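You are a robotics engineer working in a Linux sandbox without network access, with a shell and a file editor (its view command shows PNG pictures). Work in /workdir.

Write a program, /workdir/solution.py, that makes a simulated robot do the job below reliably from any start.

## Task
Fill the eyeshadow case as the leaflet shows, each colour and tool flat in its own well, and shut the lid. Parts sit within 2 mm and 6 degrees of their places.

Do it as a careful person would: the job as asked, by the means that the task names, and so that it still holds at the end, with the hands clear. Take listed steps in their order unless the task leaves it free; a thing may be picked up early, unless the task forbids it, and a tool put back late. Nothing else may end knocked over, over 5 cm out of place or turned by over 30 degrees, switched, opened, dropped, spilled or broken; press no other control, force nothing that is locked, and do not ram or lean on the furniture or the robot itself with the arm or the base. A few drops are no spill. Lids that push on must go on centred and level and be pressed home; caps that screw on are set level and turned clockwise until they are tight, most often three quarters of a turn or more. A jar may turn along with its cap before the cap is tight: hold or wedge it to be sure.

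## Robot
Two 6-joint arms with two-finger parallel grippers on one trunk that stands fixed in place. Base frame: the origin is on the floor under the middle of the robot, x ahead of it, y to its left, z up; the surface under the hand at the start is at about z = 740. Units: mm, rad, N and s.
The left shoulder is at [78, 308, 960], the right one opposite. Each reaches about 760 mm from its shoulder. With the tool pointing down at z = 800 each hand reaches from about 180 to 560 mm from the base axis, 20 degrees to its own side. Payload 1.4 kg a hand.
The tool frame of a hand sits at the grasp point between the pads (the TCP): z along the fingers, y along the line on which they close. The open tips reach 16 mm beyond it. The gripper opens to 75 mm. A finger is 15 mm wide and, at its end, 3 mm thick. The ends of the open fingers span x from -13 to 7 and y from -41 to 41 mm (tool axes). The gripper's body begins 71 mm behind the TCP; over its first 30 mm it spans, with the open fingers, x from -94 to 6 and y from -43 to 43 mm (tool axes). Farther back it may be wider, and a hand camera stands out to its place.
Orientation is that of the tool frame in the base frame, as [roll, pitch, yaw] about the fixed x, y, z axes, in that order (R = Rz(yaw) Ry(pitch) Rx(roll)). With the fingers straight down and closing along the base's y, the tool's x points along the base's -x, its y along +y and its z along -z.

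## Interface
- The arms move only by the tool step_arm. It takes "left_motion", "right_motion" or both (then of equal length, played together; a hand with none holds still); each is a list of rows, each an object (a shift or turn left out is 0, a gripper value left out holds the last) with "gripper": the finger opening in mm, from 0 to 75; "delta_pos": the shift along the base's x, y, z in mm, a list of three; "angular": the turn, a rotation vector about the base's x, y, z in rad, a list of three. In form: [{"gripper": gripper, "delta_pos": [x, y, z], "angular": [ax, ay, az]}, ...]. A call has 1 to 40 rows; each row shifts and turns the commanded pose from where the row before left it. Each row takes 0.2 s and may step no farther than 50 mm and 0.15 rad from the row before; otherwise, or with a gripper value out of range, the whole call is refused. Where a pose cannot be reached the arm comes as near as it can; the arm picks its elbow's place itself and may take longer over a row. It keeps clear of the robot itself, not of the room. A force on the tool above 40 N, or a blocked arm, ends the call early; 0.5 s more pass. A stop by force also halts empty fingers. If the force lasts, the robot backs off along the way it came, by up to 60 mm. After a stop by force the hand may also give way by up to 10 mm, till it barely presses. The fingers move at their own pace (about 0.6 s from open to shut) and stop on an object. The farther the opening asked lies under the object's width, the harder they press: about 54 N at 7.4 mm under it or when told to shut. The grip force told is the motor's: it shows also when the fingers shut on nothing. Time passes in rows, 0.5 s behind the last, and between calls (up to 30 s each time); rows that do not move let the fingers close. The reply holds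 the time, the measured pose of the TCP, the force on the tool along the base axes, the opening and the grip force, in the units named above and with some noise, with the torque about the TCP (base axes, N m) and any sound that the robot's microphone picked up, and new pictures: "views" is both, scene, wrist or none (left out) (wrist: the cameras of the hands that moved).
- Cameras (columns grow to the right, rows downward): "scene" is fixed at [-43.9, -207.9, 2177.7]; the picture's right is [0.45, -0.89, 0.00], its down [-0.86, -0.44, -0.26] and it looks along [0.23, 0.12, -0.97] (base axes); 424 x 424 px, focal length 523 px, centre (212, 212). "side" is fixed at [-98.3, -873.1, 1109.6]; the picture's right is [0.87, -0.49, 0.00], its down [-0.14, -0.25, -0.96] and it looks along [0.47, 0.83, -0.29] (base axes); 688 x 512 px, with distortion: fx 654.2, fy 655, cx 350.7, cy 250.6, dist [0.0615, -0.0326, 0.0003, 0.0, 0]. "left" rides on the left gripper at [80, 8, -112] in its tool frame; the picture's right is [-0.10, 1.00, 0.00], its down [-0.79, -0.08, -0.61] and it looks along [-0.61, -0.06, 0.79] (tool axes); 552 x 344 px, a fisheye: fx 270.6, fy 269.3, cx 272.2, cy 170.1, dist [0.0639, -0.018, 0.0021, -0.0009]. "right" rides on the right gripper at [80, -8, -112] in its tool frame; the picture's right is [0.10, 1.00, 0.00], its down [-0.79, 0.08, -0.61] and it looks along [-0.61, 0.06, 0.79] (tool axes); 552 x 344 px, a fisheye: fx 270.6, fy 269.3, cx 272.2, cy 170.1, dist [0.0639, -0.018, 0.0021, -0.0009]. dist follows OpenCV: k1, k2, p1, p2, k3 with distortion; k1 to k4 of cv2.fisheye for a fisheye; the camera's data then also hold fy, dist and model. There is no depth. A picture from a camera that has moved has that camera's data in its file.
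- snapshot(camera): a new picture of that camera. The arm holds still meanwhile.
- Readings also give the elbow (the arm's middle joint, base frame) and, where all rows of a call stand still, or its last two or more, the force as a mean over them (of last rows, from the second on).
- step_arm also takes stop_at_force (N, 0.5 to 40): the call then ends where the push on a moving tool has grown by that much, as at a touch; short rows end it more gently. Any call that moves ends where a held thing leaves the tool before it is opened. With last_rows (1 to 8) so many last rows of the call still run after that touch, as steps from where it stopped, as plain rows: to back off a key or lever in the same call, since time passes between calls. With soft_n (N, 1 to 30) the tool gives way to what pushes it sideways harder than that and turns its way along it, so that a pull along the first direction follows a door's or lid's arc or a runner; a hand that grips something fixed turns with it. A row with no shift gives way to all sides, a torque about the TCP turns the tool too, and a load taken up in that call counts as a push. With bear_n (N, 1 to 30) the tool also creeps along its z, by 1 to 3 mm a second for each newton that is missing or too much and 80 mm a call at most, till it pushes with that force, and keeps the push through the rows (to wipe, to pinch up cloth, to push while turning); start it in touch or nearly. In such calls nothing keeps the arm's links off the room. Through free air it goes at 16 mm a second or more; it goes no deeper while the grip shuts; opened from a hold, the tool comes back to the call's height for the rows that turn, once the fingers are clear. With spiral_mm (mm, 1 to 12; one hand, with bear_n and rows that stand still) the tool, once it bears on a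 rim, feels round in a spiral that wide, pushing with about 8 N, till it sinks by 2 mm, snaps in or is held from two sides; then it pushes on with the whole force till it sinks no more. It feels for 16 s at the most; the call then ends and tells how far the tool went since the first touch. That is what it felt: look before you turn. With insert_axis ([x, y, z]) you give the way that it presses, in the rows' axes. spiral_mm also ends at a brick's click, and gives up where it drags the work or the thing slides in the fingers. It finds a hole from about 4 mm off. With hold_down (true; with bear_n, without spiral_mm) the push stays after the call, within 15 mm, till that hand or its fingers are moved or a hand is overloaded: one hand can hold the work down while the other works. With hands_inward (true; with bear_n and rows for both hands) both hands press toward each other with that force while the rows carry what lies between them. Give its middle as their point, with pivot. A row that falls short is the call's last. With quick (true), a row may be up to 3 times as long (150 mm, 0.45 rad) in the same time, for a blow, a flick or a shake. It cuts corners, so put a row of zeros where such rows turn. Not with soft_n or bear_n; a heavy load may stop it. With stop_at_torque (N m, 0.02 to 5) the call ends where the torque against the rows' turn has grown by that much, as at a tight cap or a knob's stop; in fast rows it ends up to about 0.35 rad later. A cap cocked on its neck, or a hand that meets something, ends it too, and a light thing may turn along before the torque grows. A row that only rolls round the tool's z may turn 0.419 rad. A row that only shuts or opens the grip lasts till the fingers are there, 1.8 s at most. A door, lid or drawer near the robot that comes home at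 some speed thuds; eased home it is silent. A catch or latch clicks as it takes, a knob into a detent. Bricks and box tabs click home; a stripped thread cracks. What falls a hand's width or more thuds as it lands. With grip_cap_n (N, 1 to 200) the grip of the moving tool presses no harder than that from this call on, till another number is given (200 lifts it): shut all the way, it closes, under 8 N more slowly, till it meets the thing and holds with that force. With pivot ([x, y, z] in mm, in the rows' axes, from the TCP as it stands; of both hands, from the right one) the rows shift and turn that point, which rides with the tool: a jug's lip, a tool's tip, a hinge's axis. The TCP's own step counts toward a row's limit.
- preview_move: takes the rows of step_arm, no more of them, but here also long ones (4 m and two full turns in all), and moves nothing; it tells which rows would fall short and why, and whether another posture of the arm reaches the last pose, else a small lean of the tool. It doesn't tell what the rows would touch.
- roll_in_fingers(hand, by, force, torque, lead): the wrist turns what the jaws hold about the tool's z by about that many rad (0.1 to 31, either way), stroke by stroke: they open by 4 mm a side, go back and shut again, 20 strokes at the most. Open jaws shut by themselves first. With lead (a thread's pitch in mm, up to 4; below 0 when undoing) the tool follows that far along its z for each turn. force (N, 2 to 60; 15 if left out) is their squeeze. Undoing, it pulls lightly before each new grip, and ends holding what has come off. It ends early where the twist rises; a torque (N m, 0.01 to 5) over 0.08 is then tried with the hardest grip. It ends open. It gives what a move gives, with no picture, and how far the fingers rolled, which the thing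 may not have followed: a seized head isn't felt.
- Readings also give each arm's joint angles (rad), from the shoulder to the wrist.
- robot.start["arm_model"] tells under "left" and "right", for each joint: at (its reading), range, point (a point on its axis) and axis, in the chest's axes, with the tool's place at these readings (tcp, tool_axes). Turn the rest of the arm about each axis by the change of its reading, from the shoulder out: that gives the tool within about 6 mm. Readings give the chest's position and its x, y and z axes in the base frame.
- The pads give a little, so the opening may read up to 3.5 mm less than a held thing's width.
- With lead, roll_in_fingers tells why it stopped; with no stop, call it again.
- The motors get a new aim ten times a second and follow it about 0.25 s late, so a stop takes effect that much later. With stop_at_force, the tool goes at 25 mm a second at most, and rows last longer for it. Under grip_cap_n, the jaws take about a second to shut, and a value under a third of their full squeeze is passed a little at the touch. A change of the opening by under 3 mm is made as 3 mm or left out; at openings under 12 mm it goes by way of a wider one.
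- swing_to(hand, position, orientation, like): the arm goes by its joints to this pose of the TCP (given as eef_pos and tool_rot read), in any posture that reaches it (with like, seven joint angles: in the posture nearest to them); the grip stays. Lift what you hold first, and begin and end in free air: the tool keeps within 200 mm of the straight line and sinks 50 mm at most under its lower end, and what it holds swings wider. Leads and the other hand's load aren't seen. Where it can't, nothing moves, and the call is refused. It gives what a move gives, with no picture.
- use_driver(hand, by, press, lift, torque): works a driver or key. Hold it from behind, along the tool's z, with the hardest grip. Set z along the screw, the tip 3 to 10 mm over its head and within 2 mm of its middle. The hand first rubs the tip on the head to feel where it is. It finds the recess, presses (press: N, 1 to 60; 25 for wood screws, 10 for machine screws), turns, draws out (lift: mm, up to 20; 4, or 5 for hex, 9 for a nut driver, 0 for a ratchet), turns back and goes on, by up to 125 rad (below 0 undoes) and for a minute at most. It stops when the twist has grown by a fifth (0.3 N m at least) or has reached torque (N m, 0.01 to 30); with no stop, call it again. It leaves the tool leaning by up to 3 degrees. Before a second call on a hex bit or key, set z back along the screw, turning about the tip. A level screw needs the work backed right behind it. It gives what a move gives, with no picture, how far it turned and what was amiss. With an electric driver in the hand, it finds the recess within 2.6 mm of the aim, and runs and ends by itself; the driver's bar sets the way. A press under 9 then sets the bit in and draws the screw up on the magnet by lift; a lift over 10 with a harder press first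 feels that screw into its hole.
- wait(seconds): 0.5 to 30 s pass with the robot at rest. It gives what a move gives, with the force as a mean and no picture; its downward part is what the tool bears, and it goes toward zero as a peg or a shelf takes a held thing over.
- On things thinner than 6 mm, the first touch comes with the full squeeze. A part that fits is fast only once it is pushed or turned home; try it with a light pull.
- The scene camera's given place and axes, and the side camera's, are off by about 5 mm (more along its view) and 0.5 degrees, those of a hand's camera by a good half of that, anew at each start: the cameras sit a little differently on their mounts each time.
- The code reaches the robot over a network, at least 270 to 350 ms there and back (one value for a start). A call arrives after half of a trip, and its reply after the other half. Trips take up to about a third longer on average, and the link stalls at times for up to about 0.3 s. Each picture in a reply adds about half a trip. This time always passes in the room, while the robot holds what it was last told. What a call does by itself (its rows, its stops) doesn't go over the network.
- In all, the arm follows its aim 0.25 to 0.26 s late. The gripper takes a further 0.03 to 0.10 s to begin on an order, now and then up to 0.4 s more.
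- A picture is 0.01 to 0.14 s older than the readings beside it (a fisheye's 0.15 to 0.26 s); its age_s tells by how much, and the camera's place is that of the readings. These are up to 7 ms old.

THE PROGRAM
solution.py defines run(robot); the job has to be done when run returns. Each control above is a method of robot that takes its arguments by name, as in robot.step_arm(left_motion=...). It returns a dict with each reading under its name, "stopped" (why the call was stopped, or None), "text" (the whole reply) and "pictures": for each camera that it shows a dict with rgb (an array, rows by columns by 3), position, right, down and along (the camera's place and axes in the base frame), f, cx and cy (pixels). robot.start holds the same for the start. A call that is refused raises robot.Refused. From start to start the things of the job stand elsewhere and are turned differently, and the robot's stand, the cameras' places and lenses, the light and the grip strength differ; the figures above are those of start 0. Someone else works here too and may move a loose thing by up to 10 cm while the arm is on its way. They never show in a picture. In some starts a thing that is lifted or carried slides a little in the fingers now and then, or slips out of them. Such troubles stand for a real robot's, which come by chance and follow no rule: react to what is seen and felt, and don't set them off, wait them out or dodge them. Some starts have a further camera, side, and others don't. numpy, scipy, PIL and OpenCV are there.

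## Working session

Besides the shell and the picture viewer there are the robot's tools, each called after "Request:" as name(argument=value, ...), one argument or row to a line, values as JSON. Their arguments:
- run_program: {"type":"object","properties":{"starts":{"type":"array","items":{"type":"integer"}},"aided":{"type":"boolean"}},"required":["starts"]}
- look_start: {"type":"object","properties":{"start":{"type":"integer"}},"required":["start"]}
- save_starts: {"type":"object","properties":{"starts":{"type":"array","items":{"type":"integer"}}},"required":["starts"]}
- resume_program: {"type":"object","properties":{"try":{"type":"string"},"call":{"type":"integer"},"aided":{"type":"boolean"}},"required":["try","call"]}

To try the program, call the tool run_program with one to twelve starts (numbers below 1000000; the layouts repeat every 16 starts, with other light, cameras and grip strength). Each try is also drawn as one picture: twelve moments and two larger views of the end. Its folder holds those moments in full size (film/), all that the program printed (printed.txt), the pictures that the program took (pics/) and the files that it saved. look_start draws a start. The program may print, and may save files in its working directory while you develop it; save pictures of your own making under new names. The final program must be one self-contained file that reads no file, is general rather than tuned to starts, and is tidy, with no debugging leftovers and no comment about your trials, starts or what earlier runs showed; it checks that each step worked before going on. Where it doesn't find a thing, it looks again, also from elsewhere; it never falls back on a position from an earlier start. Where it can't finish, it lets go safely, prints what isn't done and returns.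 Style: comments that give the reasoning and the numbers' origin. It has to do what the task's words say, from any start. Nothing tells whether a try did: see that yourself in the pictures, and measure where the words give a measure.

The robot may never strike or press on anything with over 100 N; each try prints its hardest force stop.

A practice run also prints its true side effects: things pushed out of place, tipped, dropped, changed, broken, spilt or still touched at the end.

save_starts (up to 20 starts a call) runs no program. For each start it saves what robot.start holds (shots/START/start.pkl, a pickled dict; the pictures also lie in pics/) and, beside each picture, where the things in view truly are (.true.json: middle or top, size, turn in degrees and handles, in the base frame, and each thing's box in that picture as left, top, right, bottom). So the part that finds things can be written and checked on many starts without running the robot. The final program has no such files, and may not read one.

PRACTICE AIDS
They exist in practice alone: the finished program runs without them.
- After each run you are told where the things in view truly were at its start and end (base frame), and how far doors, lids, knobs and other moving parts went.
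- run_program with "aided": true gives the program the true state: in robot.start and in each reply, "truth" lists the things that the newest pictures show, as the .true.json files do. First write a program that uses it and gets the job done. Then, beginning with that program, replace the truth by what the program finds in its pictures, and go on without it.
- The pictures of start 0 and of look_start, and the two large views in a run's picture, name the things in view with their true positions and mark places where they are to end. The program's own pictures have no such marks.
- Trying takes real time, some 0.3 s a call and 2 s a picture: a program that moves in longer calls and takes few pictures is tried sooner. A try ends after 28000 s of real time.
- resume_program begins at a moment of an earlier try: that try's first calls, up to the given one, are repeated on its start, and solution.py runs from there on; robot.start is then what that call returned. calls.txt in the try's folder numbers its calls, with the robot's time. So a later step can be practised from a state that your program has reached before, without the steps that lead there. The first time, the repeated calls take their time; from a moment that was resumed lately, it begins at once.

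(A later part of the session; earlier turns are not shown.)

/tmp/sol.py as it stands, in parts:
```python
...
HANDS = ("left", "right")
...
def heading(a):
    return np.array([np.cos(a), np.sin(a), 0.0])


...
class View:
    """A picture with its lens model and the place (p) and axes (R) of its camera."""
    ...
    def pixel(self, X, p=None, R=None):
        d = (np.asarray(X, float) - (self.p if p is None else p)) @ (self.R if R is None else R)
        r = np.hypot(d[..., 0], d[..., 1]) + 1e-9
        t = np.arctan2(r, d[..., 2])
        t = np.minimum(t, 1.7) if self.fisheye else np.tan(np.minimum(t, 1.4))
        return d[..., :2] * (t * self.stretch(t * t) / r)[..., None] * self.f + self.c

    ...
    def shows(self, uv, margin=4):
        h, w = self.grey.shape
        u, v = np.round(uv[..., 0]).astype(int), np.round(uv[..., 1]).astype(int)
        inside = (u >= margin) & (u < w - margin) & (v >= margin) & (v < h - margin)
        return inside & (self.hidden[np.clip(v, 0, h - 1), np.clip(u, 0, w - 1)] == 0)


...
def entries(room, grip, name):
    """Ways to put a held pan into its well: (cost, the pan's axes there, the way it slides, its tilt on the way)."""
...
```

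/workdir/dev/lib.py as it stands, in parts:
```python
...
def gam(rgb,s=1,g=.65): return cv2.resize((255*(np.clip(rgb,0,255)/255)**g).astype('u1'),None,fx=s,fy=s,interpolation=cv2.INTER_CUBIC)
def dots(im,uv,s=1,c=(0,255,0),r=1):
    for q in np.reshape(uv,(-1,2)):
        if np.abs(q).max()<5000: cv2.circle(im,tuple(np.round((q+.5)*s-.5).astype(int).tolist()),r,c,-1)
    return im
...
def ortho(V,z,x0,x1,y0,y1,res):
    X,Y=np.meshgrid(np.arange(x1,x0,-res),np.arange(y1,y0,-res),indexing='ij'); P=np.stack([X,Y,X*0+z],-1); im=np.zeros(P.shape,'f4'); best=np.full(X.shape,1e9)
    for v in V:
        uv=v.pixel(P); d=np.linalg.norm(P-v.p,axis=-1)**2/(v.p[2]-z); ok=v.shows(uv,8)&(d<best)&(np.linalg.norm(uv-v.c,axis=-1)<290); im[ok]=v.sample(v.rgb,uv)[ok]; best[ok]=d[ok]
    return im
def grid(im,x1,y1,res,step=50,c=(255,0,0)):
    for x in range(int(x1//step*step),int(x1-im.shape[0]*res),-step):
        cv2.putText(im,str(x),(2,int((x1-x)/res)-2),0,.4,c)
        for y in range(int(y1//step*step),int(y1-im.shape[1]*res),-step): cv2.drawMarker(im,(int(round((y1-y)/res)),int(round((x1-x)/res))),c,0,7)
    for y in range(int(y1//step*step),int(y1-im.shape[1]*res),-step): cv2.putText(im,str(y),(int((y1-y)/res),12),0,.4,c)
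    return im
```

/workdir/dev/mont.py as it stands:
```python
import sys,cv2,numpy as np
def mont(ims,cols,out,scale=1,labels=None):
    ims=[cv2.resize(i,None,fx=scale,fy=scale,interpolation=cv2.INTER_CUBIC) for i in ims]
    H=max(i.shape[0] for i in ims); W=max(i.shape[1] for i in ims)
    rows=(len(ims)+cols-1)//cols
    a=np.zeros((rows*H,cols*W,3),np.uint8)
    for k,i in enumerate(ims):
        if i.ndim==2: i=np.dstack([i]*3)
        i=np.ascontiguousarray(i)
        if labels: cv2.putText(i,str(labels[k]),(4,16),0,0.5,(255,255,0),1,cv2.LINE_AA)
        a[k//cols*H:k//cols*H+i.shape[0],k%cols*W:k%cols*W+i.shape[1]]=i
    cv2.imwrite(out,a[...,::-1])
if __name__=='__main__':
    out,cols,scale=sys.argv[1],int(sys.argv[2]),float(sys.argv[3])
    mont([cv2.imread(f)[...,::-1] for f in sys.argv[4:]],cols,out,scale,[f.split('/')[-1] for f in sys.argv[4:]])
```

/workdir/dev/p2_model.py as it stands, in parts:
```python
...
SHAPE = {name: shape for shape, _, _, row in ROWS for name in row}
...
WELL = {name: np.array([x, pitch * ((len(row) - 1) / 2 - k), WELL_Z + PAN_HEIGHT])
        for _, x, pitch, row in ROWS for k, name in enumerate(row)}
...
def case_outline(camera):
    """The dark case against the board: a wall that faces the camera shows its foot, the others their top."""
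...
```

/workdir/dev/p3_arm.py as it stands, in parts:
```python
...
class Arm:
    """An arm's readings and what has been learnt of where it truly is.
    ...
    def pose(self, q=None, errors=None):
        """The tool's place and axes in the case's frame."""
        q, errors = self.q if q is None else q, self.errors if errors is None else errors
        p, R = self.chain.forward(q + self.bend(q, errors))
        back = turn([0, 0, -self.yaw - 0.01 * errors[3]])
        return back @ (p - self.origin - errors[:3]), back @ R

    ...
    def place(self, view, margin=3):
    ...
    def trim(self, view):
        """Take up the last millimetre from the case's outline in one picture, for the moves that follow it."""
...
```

Request:
run_program(
  starts=[0,5],
  aided=true,
)

```text
start 0: the program ran to its end; ended at 428 s after 134 calls; force stops 1, the hardest at 40 N; side effects: none; picture: runs/008_start0/film.png
truly, at the start (base frame, mm): white eyeshadow pan middle [409.0, 74.0, 756.0], turned -85.0 degrees; yellow eyeshadow pan middle [584.0, 82.0, 756.0], turned 83.0 degrees; orange eyeshadow pan middle [306.0, 136.0, 756.0], turned -116.0 degrees; red eyeshadow pan middle [473.0, 132.0, 756.0], turned -11.0 degrees; pink eyeshadow pan middle [459.0, 210.0, 756.0], turned -121.0 degrees; purple eyeshadow pan middle [583.0, 199.0, 756.0], turned 98.0 degrees; green eyeshadow pan middle [473.0, 74.0, 756.0], turned 26.0 degrees; teal eyeshadow pan middle [361.0, 93.0, 756.0], turned 172.0 degrees; blue eyeshadow pan middle [288.0, 212.0, 756.0], turned 119.0 degrees; grey eyeshadow pan middle [548.0, 154.0, 756.0], turned 86.0 degrees; brown eyeshadow pan middle [271.0, 28.0, 751.0], turned 13.0 degrees; black eyeshadow pan middle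 [409.0, 170.0, 756.0], turned -106.0 degrees; deep pearl pan middle [290.0, -457.0, 754.0], turned 44.0 degrees; deep champagne pan middle [358.0, -453.0, 755.0], turned 158.0 degrees; deep rose pan middle [351.0, -350.0, 756.0], turned 84.0 degrees; deep bronze pan middle [447.0, -443.0, 756.0], turned -169.0 degrees
truly, at the end (base frame, mm): white eyeshadow pan middle [409.0, 74.0, 756.0], turned -85.0 degrees; yellow eyeshadow pan middle [584.0, 82.0, 756.0], turned 83.0 degrees; orange eyeshadow pan middle [306.0, 136.0, 756.0], turned -116.0 degrees; red eyeshadow pan middle [473.0, 132.0, 756.0], turned -11.0 degrees; pink eyeshadow pan middle [459.0, 210.0, 756.0], turned -121.0 degrees; purple eyeshadow pan middle [583.0, 199.0, 756.0], turned 98.0 degrees; green eyeshadow pan middle [449.0, 63.0, 756.0], turned 26.0 degrees; teal eyeshadow pan middle [361.0, 93.0, 756.0], turned 172.0 degrees; blue eyeshadow pan middle [288.0, 212.0, 756.0], turned 119.0 degrees; grey eyeshadow pan middle [548.0, 154.0, 756.0], turned 86.0 degrees; brown eyeshadow pan middle [270.0, 28.0, 751.0], turned 14.0 degrees; black eyeshadow pan middle [409.0, 170.0, 756.0], turned -106.0 degrees; deep pearl pan middle [290.0, -459.0, 753.0], turned 44.0 degrees; deep champagne pan middle [357.0, -456.0, 754.0], turned 160.0 degrees; deep rose pan middle [351.0, -343.0, 756.0], turned -7.0 degrees; deep bronze pan middle [447.0, -443.0, 756.0], turned -169.0 degrees
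solution.py:713: RuntimeWarning: invalid value encountered in log
  hue = np.log((colour / np.exp(shade)[:, None] + 0.2) / (known + 0.2))

start 5: the program ran to its end; ended at 467 s after 147 calls; force stops 0; side effects: eye green is still touched; picture: runs/008_start5/film.png
truly, at the start (base frame, mm): white eyeshadow pan middle [571.0, 154.0, 756.0], turned -174.0 degrees; yellow eyeshadow pan middle [655.0, 252.0, 756.0], turned 148.0 degrees; orange eyeshadow pan middle [601.0, 286.0, 752.0], turned -72.0 degrees; red eyeshadow pan middle [531.0, 206.0, 756.0], turned 126.0 degrees; pink eyeshadow pan middle [524.0, 257.0, 756.0], turned -170.0 degrees; purple eyeshadow pan middle [639.0, 165.0, 756.0], turned 141.0 degrees; green eyeshadow pan middle [558.0, 107.0, 756.0], turned 72.0 degrees; teal eyeshadow pan middle [425.0, 244.0, 756.0], turned 3.0 degrees; blue eyeshadow pan middle [370.0, 151.0, 751.0], turned -4.0 degrees; grey eyeshadow pan middle [601.0, 229.0, 756.0], turned -30.0 degrees; brown eyeshadow pan middle [458.0, 196.0, 756.0], turned 146.0 degrees; black eyeshadow pan middle [375.0, 241.0, 753.0], turned -95.0 degrees; deep pearl pan middle [406.0, -356.0, 756.0], turned -61.0 degrees; deep champagne pan middle [524.0, -378.0, 756.0], turned -123.0 degrees; deep rose pan middle [411.0, -298.0, 756.0], turned 0.0 degrees; deep bronze pan middle [372.0, -99.0, 753.0], turned -62.0 degrees
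truly, at the end (base frame, mm): white eyeshadow pan middle [571.0, 154.0, 756.0], turned -174.0 degrees; yellow eyeshadow pan middle [655.0, 252.0, 756.0], turned 148.0 degrees; orange eyeshadow pan middle [601.0, 287.0, 752.0], turned -75.0 degrees; red eyeshadow pan middle [531.0, 206.0, 756.0], turned 126.0 degrees; pink eyeshadow pan middle [524.0, 257.0, 756.0], turned -170.0 degrees; purple eyeshadow pan middle [639.0, 165.0, 756.0], turned 141.0 degrees; green eyeshadow pan middle [426.0, 125.0, 765.0], turned 117.0 degrees; teal eyeshadow pan middle [425.0, 244.0, 756.0], turned 3.0 degrees; blue eyeshadow pan middle [369.0, 151.0, 750.0], turned -6.0 degrees; grey eyeshadow pan middle [601.0, 229.0, 756.0], turned -30.0 degrees; brown eyeshadow pan middle [458.0, 196.0, 756.0], turned 146.0 degrees; black eyeshadow pan middle [373.0, 241.0, 752.0], turned -98.0 degrees; deep pearl pan middle [406.0, -356.0, 756.0], turned -61.0 degrees; deep champagne pan middle [524.0, -378.0, 756.0], turned -123.0 degrees; deep rose pan middle [418.0, -300.0, 756.0], turned 61.0 degrees; deep bronze pan middle [369.0, -99.0, 752.0], turned -65.0 degrees
bot.step_arm(**{arm.name + "_motion": arm.rows(part)}, **options,
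                                **({"views": "wrist"} if look and not aims else {}))
  File "solution.py", line 1430, in g
    r=f(**kw); _S['n']+=1; _S['t']=r.get('time_s',_S['t'])
    return self._answer()
           ~~~~~~~~~~~~^^
Refused: row 1 steps farther than a row can; nothing moved
```

```bash
cd /workdir; for s in 0 5; do grep -v " note " runs/008_start$s/log.txt | grep -E "TEXT|hover|spiral|seen|lift|closed|STOP|File" | cut -c1-330; done
```

```text
41 149 closed 27.00 32.30 [1.39 1.61 0.21]
46 160   hover [-0.08 -0.82  6.  ] tilt [-0.1  0. ] lag [-4. -9.  5. -6. -8.  9.] tips 4.41 F [ 0.  1. -0.]
47 179 TEXT None | (right joints allow a turn about the tool's z of: [1.571, -2.618] the right tool went since the first touch: [-0.1, 1.4, -0.1])
47 179   spiral [-0.11  0.51  4.61] tilt [ 0.2 -0.7] lag [-3.  0.  0.  0. -2.  2.] tips 3.08 F [0. 4. 7.]
48 179   seen [-0.33  0.5   5.6 ] tilt [ 1.3 -0.6] lag [-3.  0.  0.  0. -2.  2.] tips 3.62 F [0. 4. 7.]
49 181 lift [ 1.11 -1.8   1.5 ] [  5.52 -34.74 -23.84  47.66   0.94   0.1 ]
56 192 STOPPED stopped in row 1 (right hand): the force on the tool passed its limit at 40 N (the readings are from after the stop); the commanded pose is now the measured one
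71 224 closed 25.50 32.20 [-1.11  1.9   0.97]
78 237   hover [-0.51  0.44  4.16] tilt [0.2 0.1] lag [ -4.   8. -19.  20.  -5.  -2.] tips 3.61 F [-2.  4. -1.]
79 256 TEXT None | (left joints allow a turn about the tool's z of: [2.094, -2.094] the left tool went since the first touch: [-0.5, -1.0, 0.0] stops so far: 1, the hardest at 40 N)
79 256   spiral [-0.45 -1.49  0.46] tilt [-1.3  1.9] lag [ 2.  0.  0.  0. -2.  2.] tips -0.34 F [ 5. -2.  6.]
80 256   seen [-0.01 -1.73  0.82] tilt [-0.9  2.9] lag [ 2.  0.  0.  0. -2.  2.] tips -0.05 F [ 5. -2.  6.]
81 258 lift [-1.54  0.24  1.21] [ -2.63 -36.54 -30.05  48.43  -1.28  -0.63]
87 268   hover [-5.32  3.85  2.13] tilt [ 1.4 -0.2] lag [-17. -12. -62. -31.  39. -14.] tips 1.19 F [ 2. -2.  2.]
88 286 TEXT None | (left joints allow a turn about the tool's z of: [2.443, -1.745] the left tool went since the first touch: [-1.2, 4.2, 0.5] stops so far: 1, the hardest at 40 N)
88 286   spiral [-7.03  7.    0.82] tilt [-2.7  2.7] lag [2. 0. 0. 0. 2. 2.] tips 0.09 F [-3.  6.  5.]
89 286   seen [-5.98  6.92  1.6 ] tilt [-2.6  1.8] lag [2. 0. 0. 0. 2. 2.] tips 0.83 F [-3.  6.  5.]
90 288 lift [ 0.98 -1.06  7.7 ] [ -0.02 -34.37  -3.25  22.1   -0.14  -0.02]
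96 300   hover [-4.71  2.01  1.32] tilt [ 0.1 -1.4] lag [-29.  45. -67.  38. -36. -33.] tips 0.32 F [-3.  1.  7.]
97 317 TEXT None | (left joints allow a turn about the tool's z of: [0.873, -3.316] the left tool went since the first touch: [-1.4, 0.1, 0.5] stops so far: 1, the hardest at 40 N)
97 317   spiral [-5.24  3.5   1.71] tilt [-3.5  1.1] lag [2. 0. 0. 0. 2. 2.] tips 0.08 F [ 2. -5.  6.]
98 317   seen [-5.48  1.65  2.03] tilt [-3.5  1.1] lag [2. 0. 0. 0. 2. 2.] tips 0.27 F [ 2. -5.  6.]
99 320 lift [-13.78  11.71   1.43] [ -0.03 -34.   -28.41 -21.92  19.98  -0.04]
105 331   hover [-20.54  15.97   1.39] tilt [3.9 2. ] lag [  41.  137. -251.  120.   93.   38.] tips -0.60 F [-3.  4.  8.]
106 348 TEXT None | (left joints allow a turn about the tool's z of: [2.094, -2.094] the left tool went since the first touch: [-0.1, -0.5, -0.3] stops so far: 1, the hardest at 40 N)
106 348   spiral [-20.81  15.37   1.01] tilt [2.7 2.1] lag [2. 0. 0. 0. 2. 2.] tips -0.70 F [ 5. -2.  9.]
107 348   seen [-19.87  15.99   0.68] tilt [3.3 2.4] lag [2. 0. 0. 0. 2. 2.] tips -1.05 F [ 5. -2.  9.]
108 351 lift [-0.86  0.65  1.1 ] [ -0.21 -25.55 -43.83  63.23  -0.1   -0.06]
114 362   hover [-9.94 -0.77  0.99] tilt [-0.5 -1.4] lag [-40.  40. -60.  40. -43. -38.] tips -0.32 F [-3.  3.  8.]
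115 379 TEXT None | (left joints allow a turn about the tool's z of: [0.524, -0.524] the left tool went since the first touch: [0.1, -0.5, -0.1] stops so far: 1, the hardest at 40 N)
115 379   spiral [-11.15  -2.19   1.07] tilt [-2.2 -0.4] lag [2. 0. 0. 0. 2. 2.] tips -0.28 F [ 4. -5.  9.]
116 379   seen [-9.49 -1.38  2.14] tilt [-1.3 -0.3] lag [2. 0. 0. 0. 2. 2.] tips 0.70 F [ 4. -5.  9.]
117 382 lift [-2.91  1.35  0.98] [ -3.13 -24.79 -41.65  47.76   0.24  -1.14]
123 394   hover [-14.    -0.99   1.53] tilt [1.5 3.7] lag [ -10.  112. -188.  139.   86.  -10.] tips -0.64 F [-4.  2. 13.]
124 411 TEXT None | (left joints allow a turn about the tool's z of: [2.094, -2.094] the left tool went since the first touch: [0.0, -0.2, -0.6] stops so far: 1, the hardest at 40 N)
124 411   spiral [-15.75  -2.82   2.15] tilt [0.5 1.7] lag [2. 0. 0. 0. 2. 1.] tips 0.65 F [ 6. -2. 10.]
125 411   seen [-14.9   -1.35   1.31] tilt [0.8 0.7] lag [2. 0. 0. 0. 2. 1.] tips -0.15 F [ 6. -2. 10.]
126 413 lift [-1.61 -0.62  0.99] [ -3.86 -34.77 -27.63  52.64  -0.12  -0.06]
42 155 closed 27.00 48.60 [ 0.96 -0.08 -0.01]
47 166   hover [-0.67 -0.41  5.39] tilt [ 0.1 -0.1] lag [  8.  30. -35.  22.  12.   7.] tips 3.97 F [-3. -2.  1.]
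48 183 TEXT None | (right joints allow a turn about the tool's z of: [1.571, -2.618] the right tool went since the first touch: [-1.4, -1.3, 1.1])
48 183   spiral [-2.62 -0.87  5.23] tilt [-4.  -2.3] lag [-3.  0.  0.  0. -2. -2.] tips 3.58 F [5. 2. 7.]
49 183   seen [-1.28 -1.11  6.33] tilt [-4.1 -2.4] lag [-3.  0.  0.  0. -2. -2.] tips 4.66 F [5. 2. 7.]
50 186 lift [-15.64  -7.64  -0.13] [ -0.02 -33.1  -31.24 -21.45  -5.05  -0.02]
56 196   hover [-12.56  -3.45   5.1 ] tilt [2.9 0.5] lag [-17.  -9.  -4. -78.  22.   3.] tips 3.09 F [-3.  0.  8.]
57 213 TEXT None | (right joints allow a turn about the tool's z of: [1.745, -2.443] the right tool went since the first touch: [2.4, -3.3, -0.1])
57 213   spiral [-9.61 -7.97  5.19] tilt [ 1.3 -0.1] lag [-3.  0.  0.  0. -2.  2.] tips 3.33 F [4. 4. 7.]
58 213   seen [-10.27  -6.2    5.2 ] tilt [ 2.4 -0. ] lag [-3.  0.  0.  0. -2.  2.] tips 3.60 F [4. 4. 7.]
59 216 lift [-0.83 -4.77  1.36] [  7.91 -29.16 -38.3   48.97  -1.78   4.35]
65 226   hover [ -3.09 -20.54   5.75] tilt [0.9 2.6] lag [  39.  103. -161.   59.  -55.   28.] tips 3.26 F [ 0. -2.  7.]
66 243 TEXT None | (right joints allow a turn about the tool's z of: [1.571, -2.618] the right tool went since the first touch: [1.7, 0.2, -0.6])
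66 243   spiral [ -0.11 -23.28   5.36] tilt [0.3 0.3] lag [-3.  0.  0.  0. -2. -1.] tips 3.51 F [4. 5. 6.]
67 243   seen [ -0.93 -20.98   5.55] tilt [ 0.4 -0.1] lag [-3.  0.  0.  0. -2. -1.] tips 3.55 F [4. 5. 6.]
68 246 lift [-7.2  -8.87  2.18] [  8.56 -21.45 -49.45  12.27   0.01  -0.02]
86 284 closed 25.60 38.40 [-1.58  0.53 -0.77]
93 298   hover [ 1.3  -1.92  7.82] tilt [-0.2  0.1] lag [  6. -22.  21. -13.  -7.   4.] tips 8.08 F [ 4. -2. -1.]
94 316 TEXT None | (left joints allow a turn about the tool's z of: [2.094, -2.094] the left tool went since the first touch: [0.3, 0.3, 0.2])
94 316   spiral [ 5.58 -6.73  3.87] tilt [-4.1  0.7] lag [2. 0. 0. 0. 2. 2.] tips 4.05 F [5. 2. 6.]
95 316   seen [ 6.54 -5.43  3.85] tilt [-4.   0.3] lag [2. 0. 0. 0. 2. 2.] tips 4.05 F [5. 2. 6.]
96 319 lift [-9.04  0.11  1.37] [ -6.32 -39.91 -26.46  17.41  11.32  -0.4 ]
102 329   hover [-7.07 -5.89  4.51] tilt [0.9 0.9] lag [-29. -21. -28.  13.  43. -29.] tips 4.54 F [-1. -0. -0.]
103 347 TEXT None | (left joints allow a turn about the tool's z of: [2.094, -2.094] the left tool went since the first touch: [0.0, 0.0, 0.2])
103 347   spiral [-8.02 -7.19  4.12] tilt [-4.3  1.8] lag [2. 0. 0. 0. 2. 1.] tips 4.56 F [ 3. -1.  7.]
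104 347   seen [-6.48 -6.6   4.26] tilt [-1.7 -0.6] lag [2. 0. 0. 0. 2. 1.] tips 4.71 F [ 3. -1.  7.]
105 350 lift [-15.95   4.29   0.96] [ -8.85 -32.49 -34.55  -9.95  10.1  -11.22]
111 360   hover [-7.49 -0.66  4.99] tilt [0.7 0.3] lag [-22. -10. -51. -33.  33. -24.] tips 5.29 F [ 4. -4.  1.]
112 378 TEXT None | (left joints allow a turn about the tool's z of: [2.094, -2.094] the left tool went since the first touch: [-0.3, 0.4, 0.6])
112 378   spiral [-8.73 -1.81  4.21] tilt [-5.9  1.8] lag [2. 0. 0. 0. 2. 1.] tips 4.65 F [ 4. -1.  6.]
113 378   seen [-6.47 -0.86  4.42] tilt [-3.4  0.5] lag [2. 0. 0. 0. 2. 1.] tips 4.91 F [ 4. -1.  6.]
114 381 lift [-14.95   2.71   0.39] [ -9.05 -31.38 -30.   -11.64   8.31  -7.63]
120 391   hover [-8.06 -3.96  4.31] tilt [0.8 1.1] lag [-23.   0. -19. -18.  46. -27.] tips 4.68 F [ 3. -3.  5.]
121 408 TEXT None | (left joints allow a turn about the tool's z of: [2.094, -2.094] the left tool went since the first touch: [0.5, -0.7, -0.1])
121 408   spiral [-8.29 -6.05  3.74] tilt [-3.7  1.5] lag [2. 0. 0. 0. 2. 1.] tips 4.58 F [ 4. -0.  8.]
122 408   seen [-6.41 -4.86  3.83] tilt [-0.6 -0.6] lag [2. 0. 0. 0. 2. 1.] tips 4.58 F [ 4. -0.  8.]
123 411 lift [-13.35   4.64   1.11] [ -5.57 -28.42 -33.26  -6.42  -0.59  -6.1 ]
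129 421   hover [-15.44  19.1    4.36] tilt [ 2.3 -5.4] lag [   8.   55.  -40. -134.  -85.   20.] tips 4.30 F [-7. 10. 14.]
130 424 TEXT None | (left joints allow a turn about the tool's z of: [2.094, -2.094] the left tool went since the first touch: [0.3, -12.7, -0.6])
130 424   spiral [-11.91  -3.21   4.07] tilt [ 1.1 -0.6] lag [ 2.  0.  0.  0. -2.  1.] tips 4.89 F [ 3.  0. 10.]
131 424   seen [-12.38  -0.02   3.51] tilt [ 0.8 -1.3] lag [ 2.  0.  0.  0. -2.  1.] tips 4.28 F [ 3.  0. 10.]
132 426 lift [ 0.11 -0.35  1.1 ] [ -0.22 -43.53 -22.65  47.63   1.34  -0.29]
138 436   hover [-7.1  -7.49  4.25] tilt [1.1 1.3] lag [-22. -38. -30.  32.  57. -24.] tips 4.12 F [-5.  2.  3.]
139 454 TEXT None | (left joints allow a turn about the tool's z of: [2.094, -2.094] the left tool went since the first touch: [0.1, -0.2, 0.2])
139 454   spiral [-6.06 -6.2   3.95] tilt [-6.3  2.9] lag [2. 0. 0. 0. 2. 2.] tips 4.64 F [ 2. -2.  8.]
140 454   seen [-5.51 -7.55  4.5 ] tilt [-3.1  1.2] lag [2. 0. 0. 0. 2. 2.] tips 5.21 F [ 2. -2.  8.]
141 456 lift [-16.23   8.57   0.6 ] [ -0.17 -30.92 -31.31 -41.44  11.7    3.82]
  File "solution.py", line 1447, in run
  File "solution.py", line 1488, in experiment
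  File "solution.py", line 1366, in put_down
  File "solution.py", line 872, in grip
  File "solution.py", line 848, in send
  File "solution.py", line 1430, in g
```

```bash
cd /workdir && ls -la --time-style=full-iso runs/008_start0 runs/008_start5 | cut -c30-120; cat >> dev/lib.py <<'E'
def loadrun(d):
    """views of a run by call, with arms"""
    from PIL import Image
    d='/workdir/runs/'+d; r=pickle.load(open(d+'/rec.pkl','rb'))
    arms={h:Arm(h,r['start']) for h in HANDS}
    fs=sorted([f for f in os.listdir(d+'/pics') if f.endswith(('left.png','right.png')) and not f.startswith('000')],key=lambda f:int(f.split('_')[0]))
    assert len(fs)==len(r['views']),(len(fs),len(r['views']))
    for a in arms.values(): a.origin,a.yaw=r['origin'],r['yaw']; a.learnt=r['learnt'][a.name]; a.errors=a.learnt.copy()
    idx={v['call']:(v,f) for v,f in zip(r['views'],fs)}
    def get(call,learnt=True):
        v,f=idx[call]; a=arms[v['hand']]; a.errors=a.learnt.copy() if learnt else v['errors'].copy()
        a.q=v['q']; a.width=v['width']; a.board=v['board']
        w=View(dict(v['meta'],rgb=np.array(Image.open(d+'/pics/'+f).convert('RGB')))); w.q,w.width,w.board,w.call=v['q'],v['width'],v['board'],call
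        a.place(w); return a,w
    return r,get,list(idx)
def well_dots():
    out=[]
    for n,w in WELL.items():
        if SHAPE[n].round: out+=[w*[1,1,0]+14.43*heading(a) for a in np.arange(24)*np.pi/12]
        else: out+=[w*[1,1,0]+[x,y,0] for x in (-14.85,14.85) for y in np.linspace(-25.5,25.5,9)]+[w*[1,1,0]+[x,y,0] for y in (-25.5,25.5) for x in np.linspace(-14.85,14.85,7)]
    return np.array(out)
E
cat > dev/t_tmp.py <<'E'
from lib import *
r,get,calls=loadrun('008_start0'); print(calls)
ims=[]
for c in (43,48):
    a,v=get(c); a.trim(v); print(a.pose()[0])
    im=gam(v.rgb,3,.55); dots(im,v.pixel(well_dots()),3); dots(im,v.pixel(case_outline(v.p)[:,0]),3,(255,0,0))
    ims.append(im[200:850,150:1550])
cv2.imwrite('../v/a.png',np.vstack(ims)[...,::-1])
E
cd dev && python3 t_tmp.py
```

```text
4096 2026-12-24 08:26:30.313300597 +0000 .
4096 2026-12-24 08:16:20.465327985 +0000 ..
2679 1970-01-01 00:00:00.000000000 +0000 calls.txt
4096 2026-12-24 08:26:30.293300598 +0000 film
6141 1970-01-01 00:00:00.000000000 +0000 film.png
2277 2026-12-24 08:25:48.509302475 +0000 log.txt
4096 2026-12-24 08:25:20.810184975 +0000 pics
 138 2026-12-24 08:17:48.169324046 +0000 printed.txt
0434 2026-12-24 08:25:48.514015007 +0000 rec.pkl
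6280 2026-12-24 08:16:20.470970257 +0000 solution.py



4096 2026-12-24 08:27:57.833296667 +0000 .
4096 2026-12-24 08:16:20.465327985 +0000 ..
2931 1970-01-01 00:00:00.000000000 +0000 calls.txt
4096 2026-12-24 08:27:57.817296668 +0000 film
3566 1970-01-01 00:00:00.000000000 +0000 film.png
4661 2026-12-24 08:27:04.149299078 +0000 log.txt
4096 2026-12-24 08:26:38.591710030 +0000 pics
 501 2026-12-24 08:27:04.145299078 +0000 printed.txt
3203 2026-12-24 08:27:04.153803011 +0000 rec.pkl
6280 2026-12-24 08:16:19.396617302 +0000 solution.py
[4, 6, 7, 8, 9, 10, 11, 12, 13, 14, 15, 16, 18, 20, 21, 22, 23, 24, 25, 26, 27, 28, 29, 30, 31, 32, 41, 44, 48, 59, 60, 61, 71, 74, 80, 83, 89, 92, 98, 101, 107, 110, 116, 119, 125]Traceback (most recent call last):
  File "/workdir/dev/t_tmp.py", line 5, in <module>
    a,v=get(c); a.trim(v); print(a.pose()[0])
        ~~~^^^
  File "/workdir/dev/lib.py", line 42, in get
    v,f=idx[call]; a=arms[v['hand']]; a.errors=a.learnt.copy() if learnt else v['errors'].copy()
        ~~~^^^^^^
KeyError: 43
```

```bash
cd /workdir/dev && sed -i 's/(43,48)/(44,48)/' t_tmp.py && python3 t_tmp.py | tail -2
```

```text
[ 57.06 -31.43  25.21]
[ 55.58 -31.14  19.74]
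```

View /workdir/v/a.png

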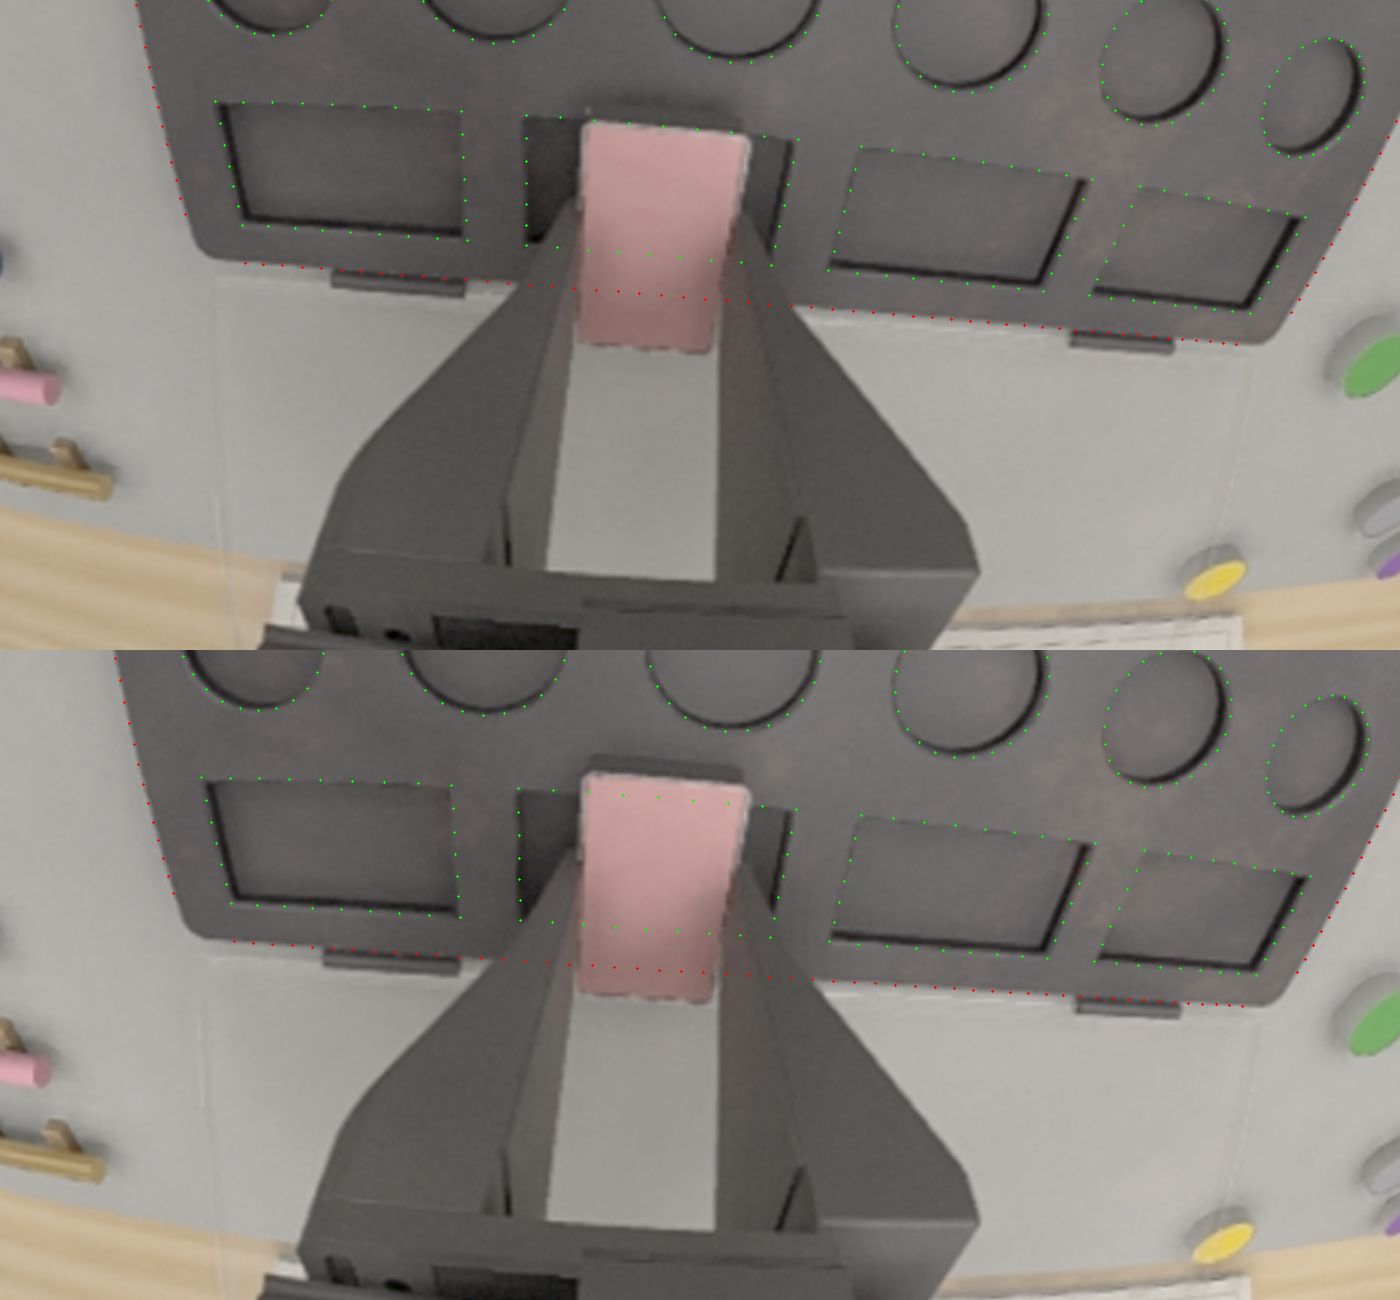

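```bash
cd /workdir && tail -42 runs/006_start0/log.txt | grep -v "^ " | cut -c1-220; grep -n "STOP\|SOUND" runs/006_start0/log.txt | cut -c1-200 | head; grep -A6 -B8 "STOPPED" runs/008_start0/log.txt | cut -c1-200
```

```text
1487 3071 put down [-70.   300.     2.35] [ 0.07 -0.02  1.  ]
1492 3079 creep 2 [-2.51  1.04 -0.22] [0.32 0.74 0.11]
1496 3087 note ((blue -67.00 299.00 1.00 0 1.50))
1496 3087 after blue [-35.75 277.39  -3.82] -7.60 True 0.00 ((-7.60 True 1) (-7.60 False 15))
1497 3091 note ((black 16.00 281.00 1.00 0 1.50) (blue -73.00 294.00 8.00 66 1.70))
1498 3094 note ((blue -73.00 298.00 1.00 0 2.20) (black 8.00 281.00 1.00 0 2.50))
1498 3094 found blue [-69.24 298.93  -1.46] [0. 0. 1.] -7.60 True off [-37.94 277.78  -6.66] 2.21 [0.25 0.45 0.95]
1498 3094 plan blue 4.33 left (0 0) 3.85 True
1499 3098 take [-69.24 298.93  -1.46] [ 1.68  0.04 -1.1 ] [ 0.04 -0.27 -0.  ] 1.00
1502 3103 creep 1 [-2.62 -0.51  4.96] [-2.19 -4.88 -3.53]
1507 3109 creep 4 [-4.52  1.49  2.34] [-1.61 -4.53 -3.31]
1507 3109 Traceback (most recent call last):
Refused: row 1 steps farther than a row can; nothing moved

1507 3109 END cpu 119.00
49 181 lift [ 1.11 -1.8   1.5 ] [  5.52 -34.74 -23.84  47.66   0.94   0.1 ]
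49 181 no ways
49 181 no ways
49 181 no ways
49 181 no ways
49 181 no ways
49 181 put down [ -46.   -228.      2.64] [ 0.05 -0.01  1.  ]
54 190 creep 2 [-2.74  4.17  1.78] [0.37 0.7  0.08]
56 192 STOPPED stopped in row 1 (right hand): the force on the tool passed its limit at 40 N (the readings are from after the stop); the commanded pose is now the measured one
59 202 note ((green 75.00 190.00 6.00 95 1.60) (red 74.00 244.00 6.00 87 2.20))
60 205 note ((red 76.00 242.00 1.00 0 1.60) (white 14.00 186.00 1.00 0 1.90) (green 76.00 186.00 1.00 0 1.40))
60 205 plan green 1.72 left (0 0) 1.70 True
61 210 take [ 80.15 185.96  -0.56] [ 4.7  -0.68 -0.19] [-0.13 -0.55  0.  ] 1.00
64 215 creep 1 [ 0.57 -1.06  4.94] [-0.1  0.  -0.2]
69 221 creep 4 [0.11 1.55 1.88] [ 0.08  0.1  -0.28]
```

```bash
cd /workdir/dev
cat > t_tmp.py <<'E'
from lib import *
import itertools
out=[]
for run in ('006_start0','008_start0','008_start5'):
    r,get,calls=loadrun(run)
    best=[]
    for c in calls:
        v,=[x for x in r['views'] if x['call']==c]
        if v['hand']!='right' or c<27: continue
        a,w=get(c); X=np.array([[80,-235,5],[176,-235,5]]); uv=w.pixel(X)
        if w.shows(uv,30).all(): best.append((np.linalg.norm(w.p-X.mean(0)),c,w))
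    best.sort(key=lambda b:b[0]); print(run,[(round(b[0]),b[1]) for b in best[:8]])
    for b in best[:2]:
        w=b[2]; out.append(gam(ortho([w],3,50,210,-300,-170,.25),1,.7))
        grid(out[-1],210,-170,.25,20)
cv2.imwrite('../v/a.png',np.vstack([np.hstack(out[:3]),np.hstack(out[3:6])])[...,::-1])
E
python3 t_tmp.py
```

```text
006_start0 [(214, 461), (216, 77), (218, 440), (220, 283), (237, 389), (238, 483), (239, 431), (239, 304)]
008_start0 [(397, 30)]
008_start5 [(251, 58), (262, 52), (399, 30)]Traceback (most recent call last):
  File "/workdir/dev/t_tmp.py", line 16, in <module>
    cv2.imwrite('../v/a.png',np.vstack([np.hstack(out[:3]),np.hstack(out[3:6])])[...,::-1])
                             ~~~~~~~~~^^^^^^^^^^^^^^^^^^^^^^^^^^^^^^^^^^^^^^^^^^
    return _nx.concatenate(arrs, 0, dtype=dtype, casting=casting)
           ~~~~~~~~~~~~~~~^^^^^^^^^^^^^^^^^^^^^^^^^^^^^^^^^^^^^^^
ValueError: all the input array dimensions except for the concatenation axis must match exactly, but along dimension 1, the array at index 0 has size 1560 and the array at index 1 has size 1040
```

```bash
cd /workdir/dev && cat > t_tmp.py <<'E'
from lib import *
L=pickle.load(open('../runs/004_start10/log.pkl','rb'))
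ims=[]
for s in (10,1):
  L=pickle.load(open(f'../runs/004_start{s}/log.pkl','rb'))
  for r in L:
    if r.get('tag')=='lid' and r.get('pictures'):
        for k,p in r['pictures'].items(): ims.append(gam(p['rgb'],1.4,.7)); print(s,k,p['position'])
print(len(ims))
ims=ims[:6]
while len(ims)%2: ims.append(ims[0]*0)
cv2.imwrite('../v/a.png',np.vstack([np.hstack(ims[i:i+2]) for i in range(0,len(ims),2)])[...,::-1])
E
python3 t_tmp.py
```

```text
10 left [477.1  36.8 917.2]
10 left [569.4 143.7 902.1]
10 right [ 473.4 -204.1  960.4]
10 right [ 545.  -316.6  950.8]
1 left [393.3  40.8 965.8]
1 left [484.4 135.9 972.7]
1 right [ 406.3 -190.1 1014.1]
1 right [ 465.4 -294.   995.3]
8
```

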